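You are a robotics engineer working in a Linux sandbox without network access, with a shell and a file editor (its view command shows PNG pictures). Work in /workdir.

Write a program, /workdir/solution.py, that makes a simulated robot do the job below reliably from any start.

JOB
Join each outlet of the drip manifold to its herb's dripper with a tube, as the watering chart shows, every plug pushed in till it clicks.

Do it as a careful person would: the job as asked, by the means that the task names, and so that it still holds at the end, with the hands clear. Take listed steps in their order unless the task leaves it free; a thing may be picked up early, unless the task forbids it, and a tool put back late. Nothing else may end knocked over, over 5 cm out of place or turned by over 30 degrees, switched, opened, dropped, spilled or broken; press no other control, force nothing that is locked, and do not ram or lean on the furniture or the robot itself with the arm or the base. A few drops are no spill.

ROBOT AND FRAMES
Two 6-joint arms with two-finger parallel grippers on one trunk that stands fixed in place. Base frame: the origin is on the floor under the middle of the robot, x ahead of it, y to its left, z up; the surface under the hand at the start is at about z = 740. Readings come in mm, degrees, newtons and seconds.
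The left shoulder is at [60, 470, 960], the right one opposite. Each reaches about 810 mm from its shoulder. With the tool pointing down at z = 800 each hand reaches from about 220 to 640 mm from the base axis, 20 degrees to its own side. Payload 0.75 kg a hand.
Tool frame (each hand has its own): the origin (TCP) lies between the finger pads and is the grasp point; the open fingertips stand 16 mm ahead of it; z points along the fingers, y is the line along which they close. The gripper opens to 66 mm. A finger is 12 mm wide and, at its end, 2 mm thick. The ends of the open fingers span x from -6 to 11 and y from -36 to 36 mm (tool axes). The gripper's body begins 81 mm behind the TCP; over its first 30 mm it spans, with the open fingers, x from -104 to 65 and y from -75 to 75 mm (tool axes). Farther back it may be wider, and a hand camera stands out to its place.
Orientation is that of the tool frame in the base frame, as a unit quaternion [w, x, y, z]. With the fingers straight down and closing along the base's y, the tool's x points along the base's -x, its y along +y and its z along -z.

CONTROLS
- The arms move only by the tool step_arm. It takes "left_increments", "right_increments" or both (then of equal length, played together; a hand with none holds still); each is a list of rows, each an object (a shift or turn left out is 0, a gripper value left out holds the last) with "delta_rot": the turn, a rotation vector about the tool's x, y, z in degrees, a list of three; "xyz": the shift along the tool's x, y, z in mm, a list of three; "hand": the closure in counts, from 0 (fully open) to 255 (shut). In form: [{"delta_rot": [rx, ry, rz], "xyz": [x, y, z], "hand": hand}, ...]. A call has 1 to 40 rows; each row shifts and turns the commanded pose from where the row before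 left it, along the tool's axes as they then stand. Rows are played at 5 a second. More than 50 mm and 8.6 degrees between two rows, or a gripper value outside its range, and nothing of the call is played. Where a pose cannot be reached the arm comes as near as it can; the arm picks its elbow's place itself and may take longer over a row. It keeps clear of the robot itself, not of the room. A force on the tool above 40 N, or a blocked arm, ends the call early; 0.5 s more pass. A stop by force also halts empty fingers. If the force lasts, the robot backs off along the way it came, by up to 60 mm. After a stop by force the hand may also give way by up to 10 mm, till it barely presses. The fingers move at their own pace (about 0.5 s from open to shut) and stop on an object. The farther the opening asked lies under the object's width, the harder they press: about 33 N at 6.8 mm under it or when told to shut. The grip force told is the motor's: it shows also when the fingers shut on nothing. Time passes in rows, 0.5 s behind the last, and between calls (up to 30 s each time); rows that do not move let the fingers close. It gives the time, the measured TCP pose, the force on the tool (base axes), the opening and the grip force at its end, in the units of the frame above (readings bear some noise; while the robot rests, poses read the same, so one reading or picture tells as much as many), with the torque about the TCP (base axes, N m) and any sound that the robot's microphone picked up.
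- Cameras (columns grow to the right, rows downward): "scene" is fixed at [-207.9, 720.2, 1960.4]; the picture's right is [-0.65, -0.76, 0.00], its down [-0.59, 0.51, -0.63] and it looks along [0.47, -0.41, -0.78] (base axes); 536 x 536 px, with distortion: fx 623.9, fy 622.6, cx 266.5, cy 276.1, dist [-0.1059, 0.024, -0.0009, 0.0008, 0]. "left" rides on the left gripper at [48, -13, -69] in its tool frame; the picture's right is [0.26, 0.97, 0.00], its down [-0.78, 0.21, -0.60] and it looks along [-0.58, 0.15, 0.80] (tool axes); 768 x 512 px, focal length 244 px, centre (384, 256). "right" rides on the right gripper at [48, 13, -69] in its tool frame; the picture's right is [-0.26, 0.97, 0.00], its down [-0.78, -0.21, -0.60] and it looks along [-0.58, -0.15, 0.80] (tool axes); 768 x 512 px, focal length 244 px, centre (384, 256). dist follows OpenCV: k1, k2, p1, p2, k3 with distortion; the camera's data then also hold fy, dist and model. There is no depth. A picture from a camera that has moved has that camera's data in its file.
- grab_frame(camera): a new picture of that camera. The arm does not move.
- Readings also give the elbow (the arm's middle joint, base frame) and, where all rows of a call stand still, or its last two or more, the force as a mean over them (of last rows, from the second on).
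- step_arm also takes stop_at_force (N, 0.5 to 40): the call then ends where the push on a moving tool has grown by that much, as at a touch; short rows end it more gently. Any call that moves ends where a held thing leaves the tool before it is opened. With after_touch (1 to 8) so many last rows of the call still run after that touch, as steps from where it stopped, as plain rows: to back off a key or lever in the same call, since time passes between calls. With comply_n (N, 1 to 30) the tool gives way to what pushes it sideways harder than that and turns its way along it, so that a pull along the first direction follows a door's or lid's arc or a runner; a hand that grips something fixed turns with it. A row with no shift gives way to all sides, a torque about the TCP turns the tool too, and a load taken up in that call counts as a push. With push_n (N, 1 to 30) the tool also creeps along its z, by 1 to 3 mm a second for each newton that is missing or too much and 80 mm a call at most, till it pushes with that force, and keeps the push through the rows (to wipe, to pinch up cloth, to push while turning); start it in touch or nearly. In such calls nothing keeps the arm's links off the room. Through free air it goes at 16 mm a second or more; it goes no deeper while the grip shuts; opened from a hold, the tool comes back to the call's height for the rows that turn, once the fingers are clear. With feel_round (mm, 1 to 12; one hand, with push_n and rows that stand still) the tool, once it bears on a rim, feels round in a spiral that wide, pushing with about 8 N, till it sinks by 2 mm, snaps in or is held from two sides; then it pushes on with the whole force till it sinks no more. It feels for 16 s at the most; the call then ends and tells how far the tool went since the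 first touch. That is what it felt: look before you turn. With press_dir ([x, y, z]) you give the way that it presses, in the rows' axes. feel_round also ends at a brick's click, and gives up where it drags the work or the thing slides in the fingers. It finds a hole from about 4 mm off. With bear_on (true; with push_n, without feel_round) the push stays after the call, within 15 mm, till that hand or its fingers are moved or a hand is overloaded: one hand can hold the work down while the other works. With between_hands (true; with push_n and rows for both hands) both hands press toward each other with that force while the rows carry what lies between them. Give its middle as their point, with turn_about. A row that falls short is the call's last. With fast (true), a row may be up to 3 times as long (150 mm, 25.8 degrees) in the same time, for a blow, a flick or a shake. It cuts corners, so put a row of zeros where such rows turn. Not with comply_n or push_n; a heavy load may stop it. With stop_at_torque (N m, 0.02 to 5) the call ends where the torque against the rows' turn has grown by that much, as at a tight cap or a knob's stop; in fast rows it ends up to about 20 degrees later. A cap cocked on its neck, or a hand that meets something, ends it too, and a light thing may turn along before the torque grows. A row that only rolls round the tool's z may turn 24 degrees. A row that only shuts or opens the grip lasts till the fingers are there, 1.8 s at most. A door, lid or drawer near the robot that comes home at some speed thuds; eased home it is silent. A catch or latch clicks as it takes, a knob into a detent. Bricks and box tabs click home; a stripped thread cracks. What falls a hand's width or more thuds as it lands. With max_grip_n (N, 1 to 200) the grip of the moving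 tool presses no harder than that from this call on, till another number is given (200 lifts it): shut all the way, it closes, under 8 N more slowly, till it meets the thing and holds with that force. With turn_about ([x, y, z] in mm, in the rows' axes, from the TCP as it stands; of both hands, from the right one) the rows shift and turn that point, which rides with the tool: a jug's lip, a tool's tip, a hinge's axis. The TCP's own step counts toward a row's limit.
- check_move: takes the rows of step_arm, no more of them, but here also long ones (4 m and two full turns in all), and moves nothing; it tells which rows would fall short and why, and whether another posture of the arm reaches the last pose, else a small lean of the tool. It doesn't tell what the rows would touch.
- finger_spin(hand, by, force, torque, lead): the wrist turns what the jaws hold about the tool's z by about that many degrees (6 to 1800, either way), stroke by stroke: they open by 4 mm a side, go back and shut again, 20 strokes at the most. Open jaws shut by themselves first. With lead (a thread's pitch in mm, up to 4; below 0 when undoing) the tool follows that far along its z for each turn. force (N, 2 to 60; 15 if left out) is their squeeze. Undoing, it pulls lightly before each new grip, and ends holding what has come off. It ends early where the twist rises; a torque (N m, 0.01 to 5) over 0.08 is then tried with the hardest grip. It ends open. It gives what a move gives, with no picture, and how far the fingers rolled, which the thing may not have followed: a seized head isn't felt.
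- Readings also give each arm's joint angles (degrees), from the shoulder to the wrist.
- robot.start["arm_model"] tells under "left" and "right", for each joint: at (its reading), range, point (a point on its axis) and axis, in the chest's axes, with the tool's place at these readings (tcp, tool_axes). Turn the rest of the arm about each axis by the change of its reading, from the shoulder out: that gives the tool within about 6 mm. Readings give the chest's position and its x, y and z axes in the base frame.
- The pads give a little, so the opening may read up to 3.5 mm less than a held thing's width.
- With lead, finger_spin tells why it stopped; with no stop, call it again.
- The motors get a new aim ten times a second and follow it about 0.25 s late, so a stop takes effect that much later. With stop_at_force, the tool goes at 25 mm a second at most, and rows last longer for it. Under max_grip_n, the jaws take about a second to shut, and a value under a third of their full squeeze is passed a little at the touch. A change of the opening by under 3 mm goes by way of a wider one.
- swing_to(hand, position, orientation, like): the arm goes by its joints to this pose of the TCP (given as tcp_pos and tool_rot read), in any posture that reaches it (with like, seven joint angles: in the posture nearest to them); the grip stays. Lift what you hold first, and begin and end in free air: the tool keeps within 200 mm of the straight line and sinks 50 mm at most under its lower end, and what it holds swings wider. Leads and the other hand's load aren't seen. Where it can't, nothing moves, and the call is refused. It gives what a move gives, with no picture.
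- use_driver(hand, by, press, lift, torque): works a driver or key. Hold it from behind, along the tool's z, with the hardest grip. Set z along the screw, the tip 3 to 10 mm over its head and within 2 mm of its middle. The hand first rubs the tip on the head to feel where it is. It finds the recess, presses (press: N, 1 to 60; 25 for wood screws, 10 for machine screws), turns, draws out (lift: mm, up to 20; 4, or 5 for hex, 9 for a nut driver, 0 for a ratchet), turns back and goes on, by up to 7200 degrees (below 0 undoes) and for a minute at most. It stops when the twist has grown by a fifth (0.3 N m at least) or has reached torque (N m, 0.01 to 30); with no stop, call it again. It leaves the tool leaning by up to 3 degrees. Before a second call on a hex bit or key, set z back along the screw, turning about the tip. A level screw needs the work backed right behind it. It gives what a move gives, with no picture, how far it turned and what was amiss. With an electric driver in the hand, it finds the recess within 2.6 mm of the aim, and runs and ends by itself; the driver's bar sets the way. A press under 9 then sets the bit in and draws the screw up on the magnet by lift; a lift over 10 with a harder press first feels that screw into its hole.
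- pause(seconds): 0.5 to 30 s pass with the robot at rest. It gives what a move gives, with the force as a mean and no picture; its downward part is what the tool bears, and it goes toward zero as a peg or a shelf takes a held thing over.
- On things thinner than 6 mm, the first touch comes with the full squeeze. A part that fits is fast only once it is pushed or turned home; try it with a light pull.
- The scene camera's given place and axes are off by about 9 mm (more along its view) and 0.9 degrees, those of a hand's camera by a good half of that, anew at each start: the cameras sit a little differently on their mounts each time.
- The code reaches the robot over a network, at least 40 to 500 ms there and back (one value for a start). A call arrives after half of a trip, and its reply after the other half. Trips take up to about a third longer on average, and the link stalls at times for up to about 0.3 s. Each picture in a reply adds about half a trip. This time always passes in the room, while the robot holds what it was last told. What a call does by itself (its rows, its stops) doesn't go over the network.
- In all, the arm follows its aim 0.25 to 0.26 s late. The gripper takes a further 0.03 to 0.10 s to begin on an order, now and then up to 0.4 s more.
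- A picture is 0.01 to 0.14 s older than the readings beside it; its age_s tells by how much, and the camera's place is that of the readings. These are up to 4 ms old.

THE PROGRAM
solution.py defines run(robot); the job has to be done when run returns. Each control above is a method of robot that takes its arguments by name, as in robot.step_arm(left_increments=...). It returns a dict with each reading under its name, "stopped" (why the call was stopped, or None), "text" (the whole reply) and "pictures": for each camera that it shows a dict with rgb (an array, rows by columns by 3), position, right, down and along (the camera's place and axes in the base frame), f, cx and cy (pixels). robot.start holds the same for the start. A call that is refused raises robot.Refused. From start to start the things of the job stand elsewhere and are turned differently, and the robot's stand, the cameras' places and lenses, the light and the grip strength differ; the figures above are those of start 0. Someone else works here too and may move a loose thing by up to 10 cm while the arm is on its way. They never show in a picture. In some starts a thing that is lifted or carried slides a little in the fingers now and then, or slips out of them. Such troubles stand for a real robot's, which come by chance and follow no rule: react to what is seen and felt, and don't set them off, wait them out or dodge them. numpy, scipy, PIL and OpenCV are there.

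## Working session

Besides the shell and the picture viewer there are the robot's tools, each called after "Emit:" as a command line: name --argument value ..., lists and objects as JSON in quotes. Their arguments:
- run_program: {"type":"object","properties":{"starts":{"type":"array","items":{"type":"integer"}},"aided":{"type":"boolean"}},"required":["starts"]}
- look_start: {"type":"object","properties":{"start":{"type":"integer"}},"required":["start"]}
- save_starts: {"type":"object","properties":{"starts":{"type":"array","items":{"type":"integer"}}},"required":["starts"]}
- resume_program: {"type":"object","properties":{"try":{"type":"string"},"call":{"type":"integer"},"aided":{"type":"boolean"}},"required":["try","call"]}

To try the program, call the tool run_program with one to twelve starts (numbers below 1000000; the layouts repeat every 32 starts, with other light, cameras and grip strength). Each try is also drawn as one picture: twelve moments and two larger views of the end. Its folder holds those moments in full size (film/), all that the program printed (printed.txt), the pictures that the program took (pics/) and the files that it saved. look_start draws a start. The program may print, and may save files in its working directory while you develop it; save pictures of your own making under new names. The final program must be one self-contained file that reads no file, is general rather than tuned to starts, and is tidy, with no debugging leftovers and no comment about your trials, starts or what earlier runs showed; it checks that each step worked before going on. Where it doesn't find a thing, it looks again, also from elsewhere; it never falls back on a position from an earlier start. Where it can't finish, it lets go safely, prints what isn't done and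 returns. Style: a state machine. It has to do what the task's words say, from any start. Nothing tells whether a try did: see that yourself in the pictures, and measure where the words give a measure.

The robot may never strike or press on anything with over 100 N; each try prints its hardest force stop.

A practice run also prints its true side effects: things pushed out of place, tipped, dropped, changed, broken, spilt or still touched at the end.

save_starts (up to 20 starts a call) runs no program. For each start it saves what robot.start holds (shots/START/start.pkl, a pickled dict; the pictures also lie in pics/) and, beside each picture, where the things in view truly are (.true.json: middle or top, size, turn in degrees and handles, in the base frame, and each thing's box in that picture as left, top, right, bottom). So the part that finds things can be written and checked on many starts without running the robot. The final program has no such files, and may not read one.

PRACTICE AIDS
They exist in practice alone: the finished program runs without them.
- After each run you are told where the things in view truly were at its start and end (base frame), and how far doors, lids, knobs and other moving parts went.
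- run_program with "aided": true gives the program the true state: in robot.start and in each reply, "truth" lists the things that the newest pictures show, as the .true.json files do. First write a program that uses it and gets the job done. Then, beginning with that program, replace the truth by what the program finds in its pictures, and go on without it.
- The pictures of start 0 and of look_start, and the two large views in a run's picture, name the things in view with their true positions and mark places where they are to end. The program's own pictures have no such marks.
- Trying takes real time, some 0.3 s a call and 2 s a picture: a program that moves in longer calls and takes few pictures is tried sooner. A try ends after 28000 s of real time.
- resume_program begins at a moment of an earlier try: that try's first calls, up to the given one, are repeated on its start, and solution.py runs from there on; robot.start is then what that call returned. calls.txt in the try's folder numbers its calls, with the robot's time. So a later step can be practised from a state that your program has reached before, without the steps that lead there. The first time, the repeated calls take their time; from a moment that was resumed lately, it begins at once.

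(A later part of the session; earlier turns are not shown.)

```bash
cd /workdir/dev; ls; wc -l src/*.py; cat mk.sh; cat src/z_dev.py; cat off.py; cat ed.py
```

```text
a1.py
a10.py
a2.py
a3.py
a4.py
a5.py
a6.py
a7.py
a8.py
a9.py
air.pkl
air.py
air2.py
ba0.py
ba1.py
bias.py
cal0.pkl
cal10.pkl
cal11.pkl
cal2.pkl
cal3.pkl
cal4.pkl
cal5.pkl
cal6.pkl
cal7.pkl
e.py
e1.py
e2.py
e3.py
e4.py
e5.py
e6.py
e7.py
ed.py
err.py
fing.pkl
fr.py
fr2.py
grips.pkl
grips.py
inhand.pkl
leans.py
lg.py
lib0.py
m.png
m1.png
m2.py
m3.py
m4.py
mk.sh
mkair.py
mkair2.py
mont.py
mont2.py
off.py
probe1.py
probe2.py
probe3.py
probe4.py
pushes.py
sim.py
src
src_022
src_023
t1.py
t2.py
t3.py
t4.py
tk.py
top.py
views0.pkl
views1.pkl
   82 src/a_head.py
  245 src/b_arm.py
  148 src/c_picture.py
  180 src/d_sockets.py
  283 src/e_plugs.py
  106 src/f_chart.py
  186 src/g_tubes.py
   70 src/h_rows.py
  205 src/k_poses.py
  446 src/m_job.py
   91 src/z_dev.py
 2042 total
#!/bin/bash
# mk.sh [final | RUN CALL]
cd /workdir
if [ "$1" = final ]; then cat dev/src/[a-y]_*.py > solution.py
else cat dev/src/[a-z]_*.py > solution.py; [ -n "$1" ] && sed -i "s/^RESUME = None/RESUME = ('$1', $2)/" solution.py; fi
python -m py_compile solution.py && wc -l solution.py


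# ---- development wrapper (not part of the final program)
import pickle, traceback, sys, time as _time
np.set_printoptions(precision=1, suppress=True, linewidth=200)
RESUME = None
STOP_CALL, STOP_SETBACKS = 700, 4
_OUT = open('out.txt', 'w'); _LOG = []; _N = [0, 0, 0.0]; _T0 = _time.time()
def say(*a): _OUT.write(' '.join(map(str, a)) + '\n'); _OUT.flush()
_print = print
def print(*a): _print(f'[{_N[0]} t={_N[2]:.0f}]', *a); say('!!', *a)
class _Proxy:
    def __init__(s, r): s.r, s.start, s.Refused, s.truth = r, r.start, r.Refused, None
    def __getattr__(s, n):
        f = getattr(s.r, n)
        def g(**k):
            r = f(**k); _N[0] += 1
            if n == 'grab_frame':
                _N[1] += 1; s.truth = r.get('truth')
            else:
                _N[2] = r['time']; t = f'{_N[0]} t={r["time"]:.0f}'
                for side in ('left', 'right'):
                    if side + '_increments' in k:
                        t += f" {side[0]}{len(k[side + '_increments'])} {np.array(r[side + '_tcp_pos']).round().astype(int)} F={np.array(r[side + '_wrist_force']).round().astype(int)} w={r[side + '_gripper_width']}"
                extra = [l for l in r['text'].split('\n') if not l.startswith(('time', 'left_', 'right_', 'chest', 'left joints', 'right joints'))]
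                say(t, *extra)
                if r.get('heard') and not ('push_n' in k and r['heard'] in ('snap', ['snap'])): _print(f"[{_N[0]}] heard", r.get('heard'))
            return r
        return g
def _plain(v):
    if isinstance(v, Plug): return ('Plug', v.__dict__)
    return v
def _rich(v):
    return Plug(**v[1]) if isinstance(v, tuple) and v and isinstance(v[0], str) else v
def _state(job):
    d = {k: v for k, v in job.__dict__.items() if k not in ('robot', 'steps', 'advance', 'left', 'right', 'holder', 'inserter', 'outlets', 'drippers')}
    return dict(job={k: _plain(v) for k, v in d.items()}, arms={a.side: {k: _plain(v) for k, v in a.__dict__.items() if k not in ('robot', 'partner')} for a in (job.left, job.right)},
                rows=[(r.middle, r.azimuth, set(r.taken)) for r in (job.outlets, job.drippers)], holder=job.holder and job.holder.side)
def _restore(job, d):
    for k, v in d['job'].items(): setattr(job, k, _rich(v))
    for a in (job.left, job.right): a.__dict__.update({k: _rich(v) for k, v in d['arms'][a.side].items()})
    for r, v in zip((job.outlets, job.drippers), d['rows']): r.middle, r.azimuth, r.taken = v
    if d['holder']: job.holder, job.inserter = (job.left, job.right) if d['holder'] == 'left' else (job.right, job.left)
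def _spy(name, fmt):
    f = globals()[name]
    def g(*a, **k):
        r = f(*a, **k); say('   ', name, fmt(r, *a, **k)); return r
    globals()[name] = g
_pl = lambda p: f'{p.middle} {np.round(p.axis * 100).astype(int)} q={p.quality:.2f}'
_spy('plugs_in_air', lambda r, *a: '; '.join(map(_pl, r)) + ' exp ' + _pl(a[1]))
_spy('merged', lambda r, *a: _pl(r))
_spy('plug_in_hand', lambda r, *a: ' exp '.join(f'{r.middle} pitch {np.degrees(np.arctan2(r.axis[0], r.axis[2])):.0f} q={r.quality:.2f}' for r in (r, a[1])))
_TOP = []
_spy('socket_top', lambda r, *a: _TOP.insert(0, r) or f'{r} moved {r - a[2]}')
_spy('follow_manifold', lambda r, *a: f'{a[1].middle} {a[1].azimuth:.1f} {np.array(r)}')
_spy('plan_pick', lambda r, *a: _pl(a[2]) + (f' -> {r.point} tail {r.tail} open {r.opening} cost {r.cost:.1f} z {np.round(r.axes[:, 2] * 100)}' if r else ' none'))
_spy('calibrate_joints', lambda r, *a: f'n={len(r)} med={np.median(r):.2f} ' + ' '.join(str(x.offsets) for x in a[0]) + ' ' + ' '.join(f'{x.middle} {x.azimuth:.0f}' for x in a[1]))
_spy('match_labels', lambda r, *a: r)
def run(robot):
    rb = _Proxy(robot); job = Job(rb); state = State.SURVEY; states = {}
    look, settle = Arm.look, Arm.settle
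    def look2(s):
        p = look(s); say(f'{_N[0]} PIC {_N[1] - 1} {s.side}', *[(*map(int, t['centre']), t['tilt']) for t in rb.truth or [] if t['name'] == 'tube plug' and t['centre'][2] > 845])
        _LOG.append(dict(call=_N[0], side=s.side, joints=p.joints, opening=p.opening, focal=p.focal, centre=p.centre, truth=rb.truth)); return p
    def settle2(s, position, axes, *a, **k):
        settle(s, position, axes, *a, **k); say('    settled', s.position - position)
    Arm.look, Arm.settle = look2, settle2
    real_play = play
    def play2(rows, **k):
        a = next(iter(rows))
        if 'push_n' not in k: return real_play(rows, **k)
        tip = lambda: a.load.carried_by(*a.pose).along(STEM_TIP) - _TOP[0]
        t0 = tip(); r = real_play(rows, **k); t1 = tip(); h = about_z(azimuth_of(a.axes[:, 2]))
        say('    PUSH', a.side[0], 'd' if _TOP[0][2] > 805 else 'o', 'snap' if 'snap' in str(r.get('heard')) else '----', 'before', t0 @ h, 'after', t1 @ h, a.load.middle, round(a.load.pitch), 'az', round(azimuth_of(a.axes[:, 2]))); return r
    globals()['play'] = play2
    if RESUME:
        name, d = pickle.load(open(f'/workdir/runs/{RESUME[0]}/log.pkl', 'rb'))[1][RESUME[1]]
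        _restore(job, d); state = State[name]; _N[0] = RESUME[1]
    advance = job.advance
    def advance2(state):
        if _N[0] > STOP_CALL or job.setbacks > STOP_SETBACKS: return State.DONE
        states[_N[0]] = (state.name, pickle.loads(pickle.dumps(_state(job))))
        say(f'== {state.name} call {_N[0]} outlet {job.outlet} real {_time.time() - _T0:.0f}'); return advance(state)
    job.advance = advance2
    try:
        job.run(state)
    except Exception:
        say(traceback.format_exc()); _print(traceback.format_exc()[-600:])
    states[10 ** 6] = ('DONE', _state(job))
    _print('taken', sorted(job.outlets.taken), sorted(job.drippers.taken), f'calls {_N[0]} pics {_N[1]} t {_N[2]:.0f} real {_time.time() - _T0:.0f}')
    pickle.dump((_LOG, states), open('log.pkl', 'wb'))
# offline harness
import pickle,glob,os,sys,time,numpy as np
np.set_printoptions(precision=2,suppress=True,linewidth=200)
for f in sorted(glob.glob('/workdir/dev/src/[a-y]_*.py')): exec(compile(open(f).read(),f,'exec'))
class Fake:
    def __init__(s,start): s.start=start
    def grab_frame(s,camera): return {'pictures':{camera:s.pic}}
def survey(s,run='018'):
    rb=Fake(pickle.load(open(f'/workdir/shots/{s}/start.pkl','rb'))); A={k:Arm(rb,k) for k in('left','right')}; P=[]
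    first={k:Picture(A[k],rb.start['pictures'][k]) for k in A}
    for d in pickle.load(open(f'/workdir/runs/{run}_start{s}/d.pkl','rb')):
        a=A[d['side']]; a.take_readings(d['reading']); rb.pic=d['pic']; p=a.look(); p.truth=d['truth']; P.append(p)
    calibrate_mount(A['left'],[first['left'],P[0],P[1]]); calibrate_mount(A['right'],[first['right'],P[6],P[7]])
    for k,ii in (('left',(0,1)),('right',(6,7))):
        calibrate_colours(A[k],[P[i] for i in ii])
        for i,p in enumerate(P):
            if p.arm is A[k] and i not in ii: p.rgb*=A[k].colour_gains
    for p in P: p.place()
    return A,P
def show(ims,n,sc=1,name='m'):
    ims=[np.clip(i,0,255).astype(np.uint8) for i in ims]; ims=[cv2.cvtColor(i,cv2.COLOR_GRAY2BGR) if i.ndim==2 else i[...,::-1] for i in ims]
    h=max(i.shape[0] for i in ims); w=max(i.shape[1] for i in ims); ims=[cv2.copyMakeBorder(np.ascontiguousarray(i),0,h-i.shape[0]+2,0,w-i.shape[1]+2,0) for i in ims]
    while len(ims)%n: ims.append(ims[0]*0)
    m=np.vstack([np.hstack(ims[i:i+n]) for i in range(0,len(ims),n)])
    cv2.imwrite(f'/workdir/dev/{name}.png',cv2.resize(m,None,fx=sc,fy=sc,interpolation=cv2.INTER_AREA if sc<1 else cv2.INTER_CUBIC))
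def calibrated(s,run='018',idx=(9,2,3,5,8,10,0,1,6,7)):
    A,P=survey(s,run); arms=list(A.values()); V=[P[i] for i in idx]
    O=outlet_row(); Dr=dripper_row()
    m=calibrate_joints(arms,[O,Dr],V)
    for p in P: p.place()
    return A,P,O,Dr,m
def cached(s):
    f=f'/workdir/dev/cal{s}.pkl'
    if not os.path.exists(f):
        A,P,O,Dr,m=calibrated(s)
        pickle.dump(({k:(a.offsets,a.tool_shift) for k,a in A.items()},(O.middle,O.azimuth,Dr.middle,Dr.azimuth)),open(f,'wb'))
    A,P=survey(s); c,r=pickle.load(open(f,'rb'))
    for k in A: A[k].offsets,A[k].tool_shift=c[k]
    for p in P: p.place()
    O=outlet_row(); Dr=dripper_row(); O.middle,O.azimuth,Dr.middle,Dr.azimuth=r
    return A,P,O,Dr
GOOD=(0,2,3,4,5,6,7,10,11)
class Run:
    """pictures of a dev run, with the calibration of its end"""
    def __init__(s,name):
        s.dir=glob.glob(f'/workdir/runs/{name}')[0]; s.log,s.states=pickle.load(open(s.dir+'/log.pkl','rb'))
        s.files=[f for f in sorted(glob.glob(s.dir+'/pics/*.png'),key=lambda f:int(f.split('/')[-1].split('_')[0])) if '/000_' not in f]
        s.files=s.files[len(s.files)-len(s.log):]
        s.job=Job(Fake(pickle.load(open('/workdir/shots/0/start.pkl','rb')))); s.at(10**6)
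    def at(s,call):
        d=s.states[max(k for k in s.states if k<=call)][1]; j=s.job
        for k,v in d['job'].items():
            if isinstance(v,tuple) and v and isinstance(v[0],str): v=Plug(**v[1]) if v[0]=='Plug' else State[v[1]]
            setattr(j,k,v)
        for a in (j.left,j.right): a.__dict__.update({k:Plug(**v[1]) if isinstance(v,tuple) and isinstance(v[0],str) else v for k,v in d['arms'][a.side].items()})
        for r,v in zip((j.outlets,j.drippers),d['rows']): r.middle,r.azimuth,r.taken=v
        if d['holder']: j.holder,j.inserter=(j.left,j.right) if d['holder']=='left' else (j.right,j.left)
        return j
    def pic(s,i):
        d=s.log[i]; a=getattr(s.job,d['side']); a.joints,a.opening=d['joints'],d['opening']
        p=Picture(a,dict(rgb=cv2.imread(s.files[i])[...,::-1],f=d['focal'],cx=d['centre'][0],cy=d['centre'][1]))
        p.call=d['call']; p.truth=[t for t in d['truth'] or [] if t['name']=='tube plug']; return p
def draw(p,plug,sc=4,h=55):
    o=body_outline(plug,p); c=np.round(o.mean(0)).astype(int); c=np.clip(c,h,p.size-h)
    im=cv2.resize(p.rgb[c[1]-h:c[1]+h,c[0]-h:c[0]+h],None,fx=sc,fy=sc,interpolation=cv2.INTER_CUBIC)
    for q in (o-c+h+.5)*sc-.5: cv2.circle(im,tuple(np.round(q).astype(int).tolist()),1,(0,255,255),-1)
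    return im[::-1,::-1]
def sub(f,a,b):
    f='/workdir/dev/src/'+f; s=open(f).read(); assert s.count(a)==1,(f,a,s.count(a)); open(f,'w').write(s.replace(a,b))
def cut(f,a,b,new):
    """replace from the start of a up to the start of b (None: the end)"""
    f='/workdir/dev/src/'+f; s=open(f).read(); assert s.count(a)==1,(f,a,s.count(a)); i=s.index(a); j=len(s) if b is None else s.index(b,i+1); open(f,'w').write(s[:i]+new+s[j:])
```

```bash
cd /workdir/dev; cat src/a_head.py src/b_arm.py
```

```text
"""Joins each outlet of the drip manifold to its herb's dripper, as the chart shows.

The hands share the work on a tube. One picks it up at one end and lets the other plug hang,
where the second hand takes it. That plug goes into the dripper while the other end is held
up; then the left hand pushes the other plug into the outlet.

Lengths are in mm, angles in degrees, forces in newtons; places are in the base frame.
"""
from dataclasses import dataclass, field, replace
from enum import Enum, auto
from itertools import combinations, product

import cv2
import numpy as np
from scipy.optimize import least_squares, linear_sum_assignment, minimize
from scipy.spatial.distance import cdist
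from scipy.spatial.transform import Rotation

TABLE_Z = 740.0
UP = np.array([0.0, 0.0, 1.0])


class Setback(Exception):
    """A step did not have the result that it should have had."""


class Tangle(Setback):
    """A hand has more than one tube."""


# ---------------------------------------------------------------------------------- geometry

def unit(vector):
    vector = np.asarray(vector, float)
    return vector / np.linalg.norm(vector, axis=-1, keepdims=True)


def norm(vector):
    return float(np.linalg.norm(vector))


def turn(rotation_vector):
    return cv2.Rodrigues(np.radians(np.asarray(rotation_vector, float)))[0]


def turn_of(matrix):
    return np.degrees(Rotation.from_matrix(matrix).as_rotvec())


def about_y(angle):
    c, s = np.cos(np.radians(angle)), np.sin(np.radians(angle))
    return np.array([[c, 0, s], [0, 1, 0], [-s, 0, c]])


def about_z(angle):
    c, s = np.cos(np.radians(angle)), np.sin(np.radians(angle))
    return np.array([[c, -s, 0], [s, c, 0], [0, 0, 1]])


def heading(azimuth):
    return about_z(azimuth)[:, 0]


def azimuth_of(vector):
    return float(np.degrees(np.arctan2(vector[1], vector[0])))


def angle_between(a, b):
    return float(np.degrees(np.arccos(np.clip(unit(a) @ unit(b), -1, 1))))


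def aligning(a, b):
    """The smallest rotation that takes direction a to direction b."""
    axis = np.cross(a, b)
    return turn(axis / max(norm(axis), 1e-9) * angle_between(a, b))


def pointing(azimuth, pitch):
    """Tool axes: the fingers are raised by pitch from straight down, the camera below them."""
    return about_z(azimuth) @ about_y(-pitch) @ np.diag([-1.0, 1.0, -1.0])


# -------------------------------------------------------------------------------------- arms

UPPER_ARM, ELBOW_OFFSET, FOREARM, HAND = 305.9, 11.31, 300.0, 199.8
JOINT_LOW = np.array([-170, -100, 5, -165, 5, -167.0])
JOINT_HIGH = np.array([170, 67, 170, 165, 119, 167.0])
DEAD_BAND = np.array([0.27, 0.66, 0.38, 0.15, 0.15, 0.15])
FINGER_TIP, PAD_MIDDLE, FULL_OPENING = 16.0, 2.5, 66.0
LEAST_WRIST_BEND, MOST_WRIST_ROLL = 14.0, 145.0
TUBE_OPENING, PLUG_OPENING = (1.2, 6.0), (10.0, 14.5)


class Arm:
    """One arm with its hand and camera.

    joints is what the motors read, offsets what they are off by, and aim what they were last
    told; position and axes are the best knowledge of the true tool pose. load is the pose, in
    the tool frame, of the plug that is held: by itself (by_plug) or by the tube behind it.
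    """

    def __init__(self, robot, side):
        self.robot, self.side, self.partner = robot, side, None
        self.sign = 1 if side == "left" else -1
        self.shoulder = np.array([60.0, 470.0 * self.sign, 960.0])
        self.offsets = np.zeros(6)
        self.tool_shift = np.zeros(3)
        self.colour_gains = np.ones(3, np.float32)
        self.load, self.by_plug, self.clicked = None, False, False
        position, axes = self.take_readings(robot.start)
        self.aim = self.joints.copy()
        camera = robot.start["pictures"][side]
        self.told_mount = (axes.T @ (np.array(camera["position"]) - position),
                           axes.T @ camera_axes(camera))
        self.mount = self.told_mount

    def forward(self, joints):
        waist = about_z(joints[0])
        forearm = waist @ about_y(joints[1] + joints[2])
        axes = forearm @ about_z(joints[3]) @ about_y(joints[4]) @ about_z(joints[5])
        elbow = self.shoulder + UPPER_ARM * (waist @ about_y(joints[1] + ELBOW_OFFSET))[:, 2]
        return elbow + FOREARM * forearm[:, 2] + HAND * axes[:, 2], axes

    def true_pose(self, joints):
        position, axes = self.forward(joints + self.offsets)
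        return position + axes @ self.tool_shift, axes

    def solution(self, position, axes):
        """The joint readings at which the tool truly has this pose, or None.

        The wrist is always bent the same way, since the arm cannot be led through its straight posture.
        """
        wrist = position - axes @ (self.tool_shift + [0, 0, HAND]) - self.shoulder
        span = norm(wrist)
        if not 150 < span < UPPER_ARM + FOREARM - 4:
            return None
        lean = np.degrees(np.arctan2(np.hypot(wrist[0], wrist[1]), wrist[2]))
        upper, fore = (np.degrees(np.arccos((a * a + span * span - b * b) / (2 * a * span)))
                       for a, b in ((UPPER_ARM, FOREARM), (FOREARM, UPPER_ARM)))
        rest = (about_z(azimuth_of(wrist)) @ about_y(lean + fore)).T @ axes
        joints = np.array([azimuth_of(wrist), lean - upper - ELBOW_OFFSET, upper + fore + ELBOW_OFFSET,
                           azimuth_of(rest[:, 2]), angle_between(rest[:, 2], UP),
                           azimuth_of([-rest[2, 0], rest[2, 1]])]) - self.offsets
        return joints if (joints > JOINT_LOW).all() and (joints < JOINT_HIGH).all() else None

    def reaches(self, position, axes):
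        return self.solution(position, axes) is not None

    def reaches_easily(self, position, axes):
        """Whether the wrist also has room to move on from this pose."""
        joints = self.solution(position, axes)
        return joints is not None and joints[4] > LEAST_WRIST_BEND and abs(joints[3]) < MOST_WRIST_ROLL

    def eased(self, position, axes):
        """The nearest pose in easy reach: with the fingers lowered or raised, or nearer the shoulder."""
        level, inward = unit(np.cross(UP, position - self.shoulder)), unit(self.shoulder - position)
        for dip, back in sorted(product((0, 8, 16, 24, 32, 45, -10, -20), range(0, 121, 15)),
                                key=lambda change: abs(change[0]) + change[1]):
            pose = position + back * inward, turn(dip * level) @ axes
            if self.reaches_easily(*pose):
                return pose
        raise Setback(f"the {self.side} arm does not get near {np.round(position)}")

    def route(self, start, position, axes):
        """Joint readings that lead to this pose: the wrist turns evenly, the tool's point goes straight."""
        goal, first = self.solution(position, axes), self.true_pose(start)[0]
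        if goal is None:
            raise Setback(f"the {self.side} arm does not reach {np.round(position)}")
        count = int(max(norm(position - first) / 70, np.abs(goal - start).max() / 25)) + 1
        way = []
        for share in np.arange(1, count) / count:
            joints = start + share * (goal - start)
            for _ in range(3):
                rates = self.jacobian(joints)[:3, :3]
                miss = first + share * (position - first) - self.true_pose(joints)[0]
                joints[:3] += np.linalg.solve(rates.T @ rates + 0.3 * np.eye(3), rates.T @ miss)
            way.append(np.clip(joints, JOINT_LOW, JOINT_HIGH))
        return way + [goal]

    def jacobian(self, joints):
        """Shift and turn of the tool for a degree of each joint."""
        position, axes = self.forward(joints)
        columns = []
        for step in 0.01 * np.eye(6):
            moved, turned = self.forward(joints + step)
            spin = turned @ axes.T
            columns.append(np.r_[moved - position,
                                 np.degrees([spin[2, 1], spin[0, 2], spin[1, 0]])])
        return np.array(columns).T / 0.01

    def _matched(self, joints, position, axes):
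        """The coarse joint readings, trimmed to agree with the finer pose reading."""
        model_position, model_axes = self.forward(joints)
        miss = np.r_[position - model_position, turn_of(axes @ model_axes.T)]
        weight = np.array([5, 5, 5, 12, 12, 12.0])
        system = np.vstack([self.jacobian(joints) * weight[:, None], 3 * np.eye(6)])
        return joints + np.linalg.lstsq(system, np.r_[miss * weight, np.zeros(6)], rcond=None)[0]

    def take_readings(self, reply):
        w, x, y, z = reply[self.side + "_tool_rot"]
        axes = Rotation.from_quat([x, y, z, w]).as_matrix()
        position = np.array(reply[self.side + "_tcp_pos"], float)
        joints = np.delete(np.array(reply[self.side + "_joint angles"], float), 2)
        joints *= [self.sign * -1, 1, 1, self.sign * -1, 1, self.sign * -1]
        self.joints = self._matched(joints, position, axes)
        self.opening = float(reply[self.side + "_gripper_width"])
        return position, axes

    @property
    def position(self):
        return self.true_pose(self.joints)[0]

    @property
    def axes(self):
        return self.true_pose(self.joints)[1]

    @property
    def pose(self):
        return self.true_pose(self.joints)

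    def look(self):
        camera = self.robot.grab_frame(camera=self.side)["pictures"][self.side]
        axes = camera_axes(camera) @ self.told_mount[1].T
        position = np.array(camera["position"]) - axes @ self.told_mount[0]
        self.joints = self._matched(self.joints, position, axes)
        return Picture(self, camera)

    def rows_through(self, way):
        poses = [self.forward(joints) for joints in way]
        return [{"xyz": (axes.T @ (next_position - position)).tolist(),
                 "delta_rot": turn_of(axes.T @ next_axes).tolist()}
                for (position, axes), (next_position, next_axes) in zip(poses, poses[1:])]

    def row_counts(self, way, step):
        """How many rows it takes to get to each point of the way."""
        counts, pieces = [0], 4
        for start, goal in zip(way, way[1:]):
            sizes = [max(norm(row["xyz"]) / step, norm(row["delta_rot"]) / 6.5)
                     for row in self.rows_through(np.linspace(start, goal, pieces + 1))]
            counts.append(counts[-1] + max(pieces * max(sizes), np.abs(goal - start).max() / 10, 0.01))
        return counts

    def move(self, *poses, **options):
        return travel(*({self: pose} for pose in poses), **options)

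    def settle(self, position, axes, tolerance, step=15):
        """Moves to a pose and makes up for what friction leaves over; gives the miss that remains."""
        for _ in range(4):
            self.move((position, axes), step=step)
            miss = norm((self.position - position) * [1, 1, 0.6])
            if miss < tolerance:
                break
        return miss

    def relax(self):
        """Stops pressing on what the hand touches."""
        play({self: self.rows_through([self.aim, self.joints])})
        self.aim = self.joints.copy()

    def open_to(self, opening):
        self.load = None
        play({self: [{"hand": round(255 * (1 - opening / FULL_OPENING))}]})

    def rest(self, seconds):
        reply = self.robot.pause(seconds=seconds)
        self.take_readings(reply)
        self.partner.take_readings(reply)

    @property
    def holds(self):
        """Whether the fingers are still as far apart as the load needs."""
        low, high = PLUG_OPENING if self.by_plug else TUBE_OPENING
        return self.load is not None and low < self.opening < high


def play(rows, **options):
    """Plays rows on one or both arms; a stop or a push leaves the aims where the arms are."""
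    first_arm = next(iter(rows))
    for first in range(0, max(map(len, rows.values())), 40):
        reply = first_arm.robot.step_arm(**{arm.side + "_increments": own[first:first + 40]
                                            for arm, own in rows.items()}, **options)
        first_arm.take_readings(reply)
        first_arm.partner.take_readings(reply)
        first_arm.clicked |= "snap" in str(reply.get("heard"))
        if reply["stopped"] or "push_n" in options:
            for arm in rows:
                arm.aim = arm.joints.copy()
            break
    return reply


def travel(*legs, step=40, touching=False, **options):
    """Moves through the legs, each of which gives a tool pose for the arms that move in it.

    Each joint is aimed beyond its goal by what friction holds it back. What it misses all the
    same corrects the aim, unless the hand is meant to end up touching something.
    """
    arms = {arm for leg in legs for arm in leg}
    aims = {arm: arm.aim for arm in arms}
    goals = {arm: arm.joints for arm in arms}
    gains = {arm: np.zeros(6) for arm in arms}
    rows = {arm: [] for arm in arms}
    for leg in legs:
        ways = {arm: [aims[arm]] for arm in arms}
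        for arm, pose in leg.items():
            for joints in arm.route(goals[arm], *pose):
                goals[arm], change = joints, joints - goals[arm]
                aims[arm] = np.where(np.abs(change) > 0.1, joints + DEAD_BAND * np.sign(change), aims[arm])
                gains[arm] = np.maximum(gains[arm], np.interp(np.abs(change), (0.1, 0.11, 5), (0, 0.7, 1)))
                ways[arm].append(aims[arm])
        counts = {arm: arm.row_counts(ways[arm], step) for arm in arms}
        total = int(max(own[-1] for own in counts.values())) + 1
        for arm in arms:
            moments = np.linspace(0, counts[arm][-1], total + 1)
            rows[arm] += arm.rows_through(np.transpose([np.interp(moments, counts[arm], joint)
                                                        for joint in np.transpose(ways[arm])]))
    for arm in arms:
        arm.aim = aims[arm]
    reply = play(rows, **options)
    if reply["stopped"] and not touching:
        raise Setback(f"a move was stopped: {reply['stopped']}")
    if not touching:
        for arm in arms:
            arm.aim = arm.aim + gains[arm] * (arm.joints - goals[arm])
    return reply
```

```bash
cd /workdir/dev; cat src/c_picture.py src/d_sockets.py
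```

```text
# ---------------------------------------------------------------------------------- pictures

TABLE_SHADE = (1.0, 0.95, 0.895)


def camera_axes(camera):
    left, _, right = np.linalg.svd(np.array([camera["right"], camera["down"], camera["along"]]).T)
    return left @ right


def sample(image, pixels):
    """Bilinear samples of the image at an array of (column, row) pairs."""
    flat = np.asarray(pixels, np.float32).reshape(-1, 2)
    padded = np.zeros((-(-len(flat) // 512) * 512, 2), np.float32)
    padded[:len(flat)] = flat
    values = cv2.remap(image, padded.reshape(-1, 512, 2), None, cv2.INTER_LINEAR,
                       borderMode=cv2.BORDER_REPLICATE)
    return values.reshape(len(padded), -1)[:len(flat)].reshape(pixels.shape[:-1] + image.shape[2:])


def ramp(value, low, high):
    return np.clip((value - low) / (high - low), 0, 1)


def balanced(rgb, gains):
    """The colours with these gains applied; what was overexposed stays so."""
    return np.minimum(rgb * np.maximum(gains, ramp(rgb, 0, 252)), 255)


def finger_outline(half_opening, side):
    """Tool-frame corners of a finger's end, each followed by a point up its edge."""
    return np.array([[7.7, 0, FINGER_TIP], [13.0, 11.3, -10], [-2.6, 0, FINGER_TIP],
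                     [-10.7, 1.9, -10]]) * [1, side, 1] + [0, side * half_opening, 0]


class Picture:
    """A hand camera's picture, with the joint readings at which it was taken."""

    def __init__(self, arm, camera):
        self.arm, self.joints, self.opening = arm, arm.joints.copy(), arm.opening
        self.rgb = balanced(np.asarray(camera["rgb"], np.float32), arm.colour_gains)
        self.focal, self.centre = float(camera["f"]), np.array([camera["cx"], camera["cy"]], float)
        self.size = np.array(self.rgb.shape[1::-1])
        self.place()

    def place(self):
        """Works out the camera's pose from the arm's present calibration."""
        self.tool_position, self.tool_axes = self.arm.true_pose(self.joints)
        self.position = self.tool_position + self.tool_axes @ self.arm.mount[0]
        self.axes = self.tool_axes @ self.arm.mount[1]

    def pixels(self, in_camera):
        return in_camera[..., :2] / np.maximum(in_camera[..., 2:], 1) * self.focal + self.centre

    def project(self, points):
        return self.pixels((points - self.position) @ self.axes)

    def ray(self, pixels):
        flat = (np.asarray(pixels, float) - self.centre) / self.focal
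        return unit(np.concatenate([flat, np.ones(flat.shape[:-1] + (1,))], -1) @ self.axes.T)

    def at_height(self, pixels, height):
        ray = self.ray(pixels)
        return self.position + ray * (height - self.position[2]) / np.minimum(ray[..., 2:], -1e-3)

    def finger_mask(self, sides=(1, -1)):
        """Where the hand's own fingers are in the picture."""
        mask = np.zeros(self.rgb.shape[:2], np.uint8)
        for side in sides:
            tip, outer, far_tip, inner = finger_outline(self.opening / 2, side)
            corners = np.array([tip, far_tip, tip + 2.3 * (outer - tip),
                                far_tip + 3.2 * (inner - far_tip),
                                tip + [12, side * 45, -60], tip + [0, side * 45, -85]])
            hull = cv2.convexHull(self.project(self.tool_position + corners @ self.tool_axes.T)
                                  .astype(np.float32))
            cv2.fillConvexPoly(mask, np.round(hull).astype(np.int32), 1)
        return mask

    def shows(self, pixels, sides=(1, -1), margin=2):
        inside = ((pixels > margin) & (pixels < self.size - 1 - margin)).all(-1)
        fingers = cv2.dilate(self.finger_mask(sides), np.ones((2 * margin + 1,) * 2, np.uint8))
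        return inside & (sample(fingers.astype(np.float32), pixels) < 0.5)

    def flatten(self, origin, across, down, columns, rows):
        """The picture of a plane, sampled from origin in steps across and down; and its mask."""
        grid = (origin + np.arange(columns)[None, :, None] * np.asarray(across, float)
                + np.arange(rows)[:, None, None] * np.asarray(down, float))
        pixels = self.project(grid)
        return sample(self.rgb, pixels), self.shows(pixels)


def calibrate_colours(arm, pictures):
    """Takes out the camera's colour cast, going by pictures that mostly show the table."""
    colours = np.vstack([picture.rgb[::4, ::4].reshape(-1, 3) for picture in pictures])
    lit = colours[((colours / arm.colour_gains).max(1) < 250)
                  & (colours.min(1) > 0.6 * np.percentile(colours.min(1), 75))]
    gains = (TABLE_SHADE / np.median(lit / lit[:, :1], 0)).astype(np.float32)
    arm.colour_gains = arm.colour_gains * gains
    for picture in pictures:
        picture.rgb = balanced(picture.rgb, gains)


def calibrate_mount(arm, pictures):
    """Finds the camera's place on the hand from the outline of the open finger ends.

    The fingers are the only part that is grey in all pictures; that gives their rough outline.
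    In the first two pictures they stand dark against the table, which gives the fine one.
    """
    warmest = np.max([cv2.GaussianBlur(picture.rgb[..., 0] - picture.rgb[..., 2], (0, 0), 1)
                      for picture in pictures], 0)
    coloured = np.clip(8 * warmest, 0, 200)
    brightest = np.max([picture.rgb.max(2) for picture in pictures[:2]], 0)
    project = pictures[0].pixels
    told_position, told_axes = arm.told_mount
    points, normals = [], []
    for side in (1, -1):
        corners = finger_outline(pictures[0].opening / 2, side)
        flat = project((corners - told_position) @ told_axes)
        for a, b, steps in ((0, 2, np.linspace(0.2, 0.8, 6)), (0, 1, np.linspace(0.15, 1, 10)),
                            (2, 3, np.linspace(0.1, 1, 10))):
            normal = unit(flat[b] - flat[a])[::-1] * [1, -1]
            normal *= np.sign((flat[a] - flat.mean(0)) @ normal)
            points.append(corners[a] + steps[:, None] * (corners[b] - corners[a]))
            normals.append(np.tile(normal, (len(steps), 1)))
    points, normals = np.vstack(points), np.vstack(normals)

    def outline(error):
        return project((points - told_position - error[:3]) @ (turn(error[3:]) @ told_axes))

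    shifts = np.stack(np.meshgrid(*[np.arange(-16.5, 17, 1.5)] * 3), -1).reshape(-1, 3)
    guesses = project((points - told_position - shifts[:, None]) @ told_axes)
    soft = cv2.GaussianBlur(coloured, (0, 0), 2)
    contrast = (sample(soft, guesses + 4 * normals) - sample(soft, guesses - 4 * normals)).mean(1)
    error = np.r_[shifts[contrast.argmax()], np.zeros(3)]
    for image, window in ((coloured, 5), (brightest, 4), (brightest, 2.5)):
        steps = np.arange(-window, window + 0.01, 0.25)
        scan = outline(error)[:, None] + steps[:, None] * normals[:, None]
        rise = sample(image, scan + normals[:, None]) - sample(image, scan - normals[:, None])
        edges, clear = scan[np.arange(len(scan)), rise.argmax(1)], rise.max(1) > 15
        fit = least_squares(lambda e: np.r_[2 * clear * ((outline(e) - edges) * normals).sum(1),
                                            e / [5, 5, 5, 0.35, 0.35, 0.35]], error, loss="soft_l1")
        error = fit.x
    if (clear & (np.abs(fit.fun[:len(clear)]) < 2)).mean() < 0.7:
        raise Setback(f"the {arm.side} finger ends do not stand out in the pictures")
    arm.mount = (told_position + error[:3], turn(error[3:]) @ told_axes)


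# ----------------------------------------------------------------------------------- sockets

SOCKET_RADIUS, HOLE_RADIUS = 9.0, 3.6
WORK_MIDDLE, WORK_REACH = (490.0, 70.0), (170.0, 340.0)


@dataclass(eq=False)
class Row:
    """Six sockets in a line, from left to right.

    bulk lists the boxes that make up what bears them: how far each goes ahead of the line and
    behind it, half its length, and its top. slants are the angles from square at which a hand
    may come, the best first; pitches bound its pitch, and finger_room is how far it may open
    there. taken holds the numbers of the plugged sockets.
    """
    name: str
    spacing: float
    height: float
    colour: object
    bulk: tuple
    slants: tuple
    pitches: tuple
    finger_room: float
    middle: np.ndarray = None
    azimuth: float = -90.0
    taken: set = field(default_factory=set)

    def sockets(self):
        steps = (np.arange(6) - 2.5) * self.spacing
        return np.r_[self.middle, self.height] + steps[:, None] * heading(self.azimuth)

    def lay_along(self, tops):
        self.middle, self.azimuth = tops.mean(0)[:2], azimuth_of(tops[-1] - tops[0])


def shades(rgb):
    """How far green lies under red, and blue under green, as shares of red."""
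    red = rgb[..., 0] + 12
    return (rgb[..., 0] - rgb[..., 1]) / red, (rgb[..., 1] - rgb[..., 2]) / red


def brass(rgb):
    redder, yellower = shades(rgb)
    return ramp(yellower, 0.15, 0.35) * ramp(redder, -0.04, 0.03) * ramp(redder, 0.4, 0.3)


def red(rgb):
    redder, yellower = shades(rgb)
    return ramp(redder, 0.2, 0.4) * ramp(yellower, 0.14, 0.07)


def outlet_row():
    return Row("outlet", 34.0, 789.0, brass, ((48, 28, 137, 775), (9, 9, 95, 820)),
               tuple(range(0, 61, 5)), (25, 78), 27.0)


def dripper_row():
    return Row("dripper", 72.0, 819.0, red, ((22, 80, 227, 803), (9, 9, 190, 850), (-20, 75, 210, 880)),
               (60, 65, 55, 70, 50, 45), (30, 63), 36.0)


def ring_score(image, shown, step):
    """For each place of a flattened picture, how well its edges follow circles around it."""
    image = cv2.GaussianBlur(image, (0, 0), 0.45 / step)
    across, down = (cv2.Sobel(image, cv2.CV_32F, *order, scale=1 / (8 * step))
                    for order in ((1, 0), (0, 1)))
    strength = (across ** 2 + down ** 2).sum(2) + 15 ** 2
    double_cos = (across ** 2 - down ** 2).sum(2) / strength * shown
    double_sin = 2 * (across * down).sum(2) / strength * shown
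    reach = int((SOCKET_RADIUS + 2) / step)
    y, x = np.mgrid[-reach:reach + 1, -reach:reach + 1] * step
    bands = [np.exp(-0.5 * ((np.hypot(x, y) - radius) / 0.6) ** 2)
             for radius in (HOLE_RADIUS, SOCKET_RADIUS)]
    kernel = sum(band / band.sum() for band in bands) / len(bands)
    twice = 2 * np.arctan2(y, x)
    return (cv2.filter2D(double_cos.astype(np.float32), -1, kernel * np.cos(twice))
            + cv2.filter2D(double_sin.astype(np.float32), -1, kernel * np.sin(twice)))


def find_sockets(picture, row, around, reach, step=1.0):
    """Tops of such sockets within reach (along x and y) of a place, the clearest first."""
    margin = SOCKET_RADIUS + 4
    columns, rows = (2 * int((r + margin) / step) + 1 for r in reach)
    origin = np.array([around[0] - columns // 2 * step, around[1] - rows // 2 * step, row.height])
    image, shown = picture.flatten(origin, [step, 0, 0], [0, step, 0], columns, rows)
    tinted = cv2.blur(row.colour(image) * shown.astype(np.float32), (int(26 / step) | 1,) * 2)
    score = ring_score(image, shown, step) * (tinted > 0.03)
    peaks = (score == cv2.dilate(score, np.ones((int(15 / step) | 1,) * 2))) & (score > 0.3)
    edge = int(margin / step)
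    found = []
    for y, x in np.argwhere(peaks[edge:-edge, edge:-edge]) + edge:
        trim = [(line[0] - line[2]) / (2 * (line[0] - 2 * line[1] + line[2]) - 1e-9)
                for line in (score[y, x - 1:x + 2], score[y - 1:y + 2, x])]
        found.append((float(score[y, x]), origin + step * np.array([x + trim[0], y + trim[1], 0])))
    return sorted(found, key=lambda hit: -hit[0])


def whole_row(pictures, row):
    """The clearest six tops that stand evenly spaced from left to right, or None."""
    hits = [hit for picture in pictures for hit in find_sockets(picture, row, WORK_MIDDLE, WORK_REACH)
            if hit[0] > 0.4]
    places = np.array([place for _, place in hits])
    best, best_score = None, 6 * 0.5
    for first in places:
        for last in places:
            span = last - first
            if abs(norm(span) / (5 * row.spacing) - 1) > 0.16 or span[1] > -0.6 * norm(span):
                continue
            gaps = np.linalg.norm(first + np.linspace(0, 1, 6)[:, None, None] * span - places, axis=2)
            score = sum(hits[i][0] for i in gaps.argmin(1))
            if gaps.min(1).max() < 0.28 * row.spacing and score > best_score:
                best, best_score = places[gaps.argmin(1)], score
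    return best


def sightings(picture, row, tolerance, step=0.7):
    """The row's sockets that are seen near their places, as pairs of number and pixel."""
    seen = []
    tops = row.sockets()
    for number in np.flatnonzero(picture.shows(picture.project(tops), margin=8)):
        if unit(picture.position - tops[number])[2] > 0.42:
            hits = find_sockets(picture, row, tops[number], (tolerance, tolerance), step)
            if hits and hits[0][0] > 0.45:
                seen.append((number, picture.project(hits[0][1])))
    return seen


def adjust(arms, rows, pictures, seen):
    """Fits the joints' offsets and the rows' poses to what was seen; gives the misses in px."""
    seen = [(picture, row, [n for n, _ in pairs], np.array([pixel for _, pixel in pairs]))
            for picture, row, pairs in seen if pairs]
    spread = np.tile([1.0, 0.3, 0.3, 2.5, 2.5, 2.5, 0.6, 0.6, 0.6], len(arms))

    def misses(values):
        for arm, own in zip(arms, values[:len(spread)].reshape(len(arms), -1)):
            arm.offsets, arm.tool_shift = own[:6].copy(), own[6:].copy()
        for row, own in zip(rows, values[len(spread):].reshape(-1, 3)):
            row.middle, row.azimuth = own[:2].copy(), own[2]
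        for picture in pictures:
            picture.place()
        return np.concatenate([(picture.project(row.sockets()[numbers]) - pixels).ravel()
                               for picture, row, numbers, pixels in seen])

    start = np.concatenate([np.r_[arm.offsets, arm.tool_shift] for arm in arms]
                           + [np.r_[row.middle, row.azimuth] for row in rows])
    fit = least_squares(lambda v: np.r_[misses(v), v[:len(spread)] / spread], start, loss="soft_l1")
    return np.linalg.norm(misses(fit.x).reshape(-1, 2), axis=1)


def calibrate_joints(arms, outlets, drippers, pictures):
    """Finds the rows, and the offsets of the joints with which all pictures agree on them.

    The outlets stand so close that only pictures of all six tell at first which is which.
    """
    seen = []
    for picture in pictures:
        picture.place()
        six = whole_row([picture], outlets)
        if six is not None:
            outlets.lay_along(six)
            seen.append((picture, outlets, list(enumerate(picture.project(six)))))
    if not seen:
        raise Setback("the outlets are not all in sight")
    adjust(arms, [outlets], pictures, seen)
    six = whole_row(pictures, drippers)
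    if six is None:
        raise Setback("the drippers are not all in sight")
    drippers.lay_along(six)
    for tolerance in (30, 30, 14, 8, 4):
        distinct = [row for row in (outlets, drippers) if row.spacing > 2 * tolerance]
        seen = ([entry for entry in seen if entry[1] not in distinct]
                + [(picture, row, sightings(picture, row, tolerance)) for picture in pictures for row in distinct])
        misses = adjust(arms, [outlets, drippers], pictures, seen)
    for arm in arms:
        if sum(len(pairs) for picture, _, pairs in seen if picture.arm is arm) < 14:
            raise Setback(f"the {arm.side} camera has seen too few sockets")
    if np.percentile(misses, 80) > 2.5:
        raise Setback("the pictures of the sockets disagree")
```

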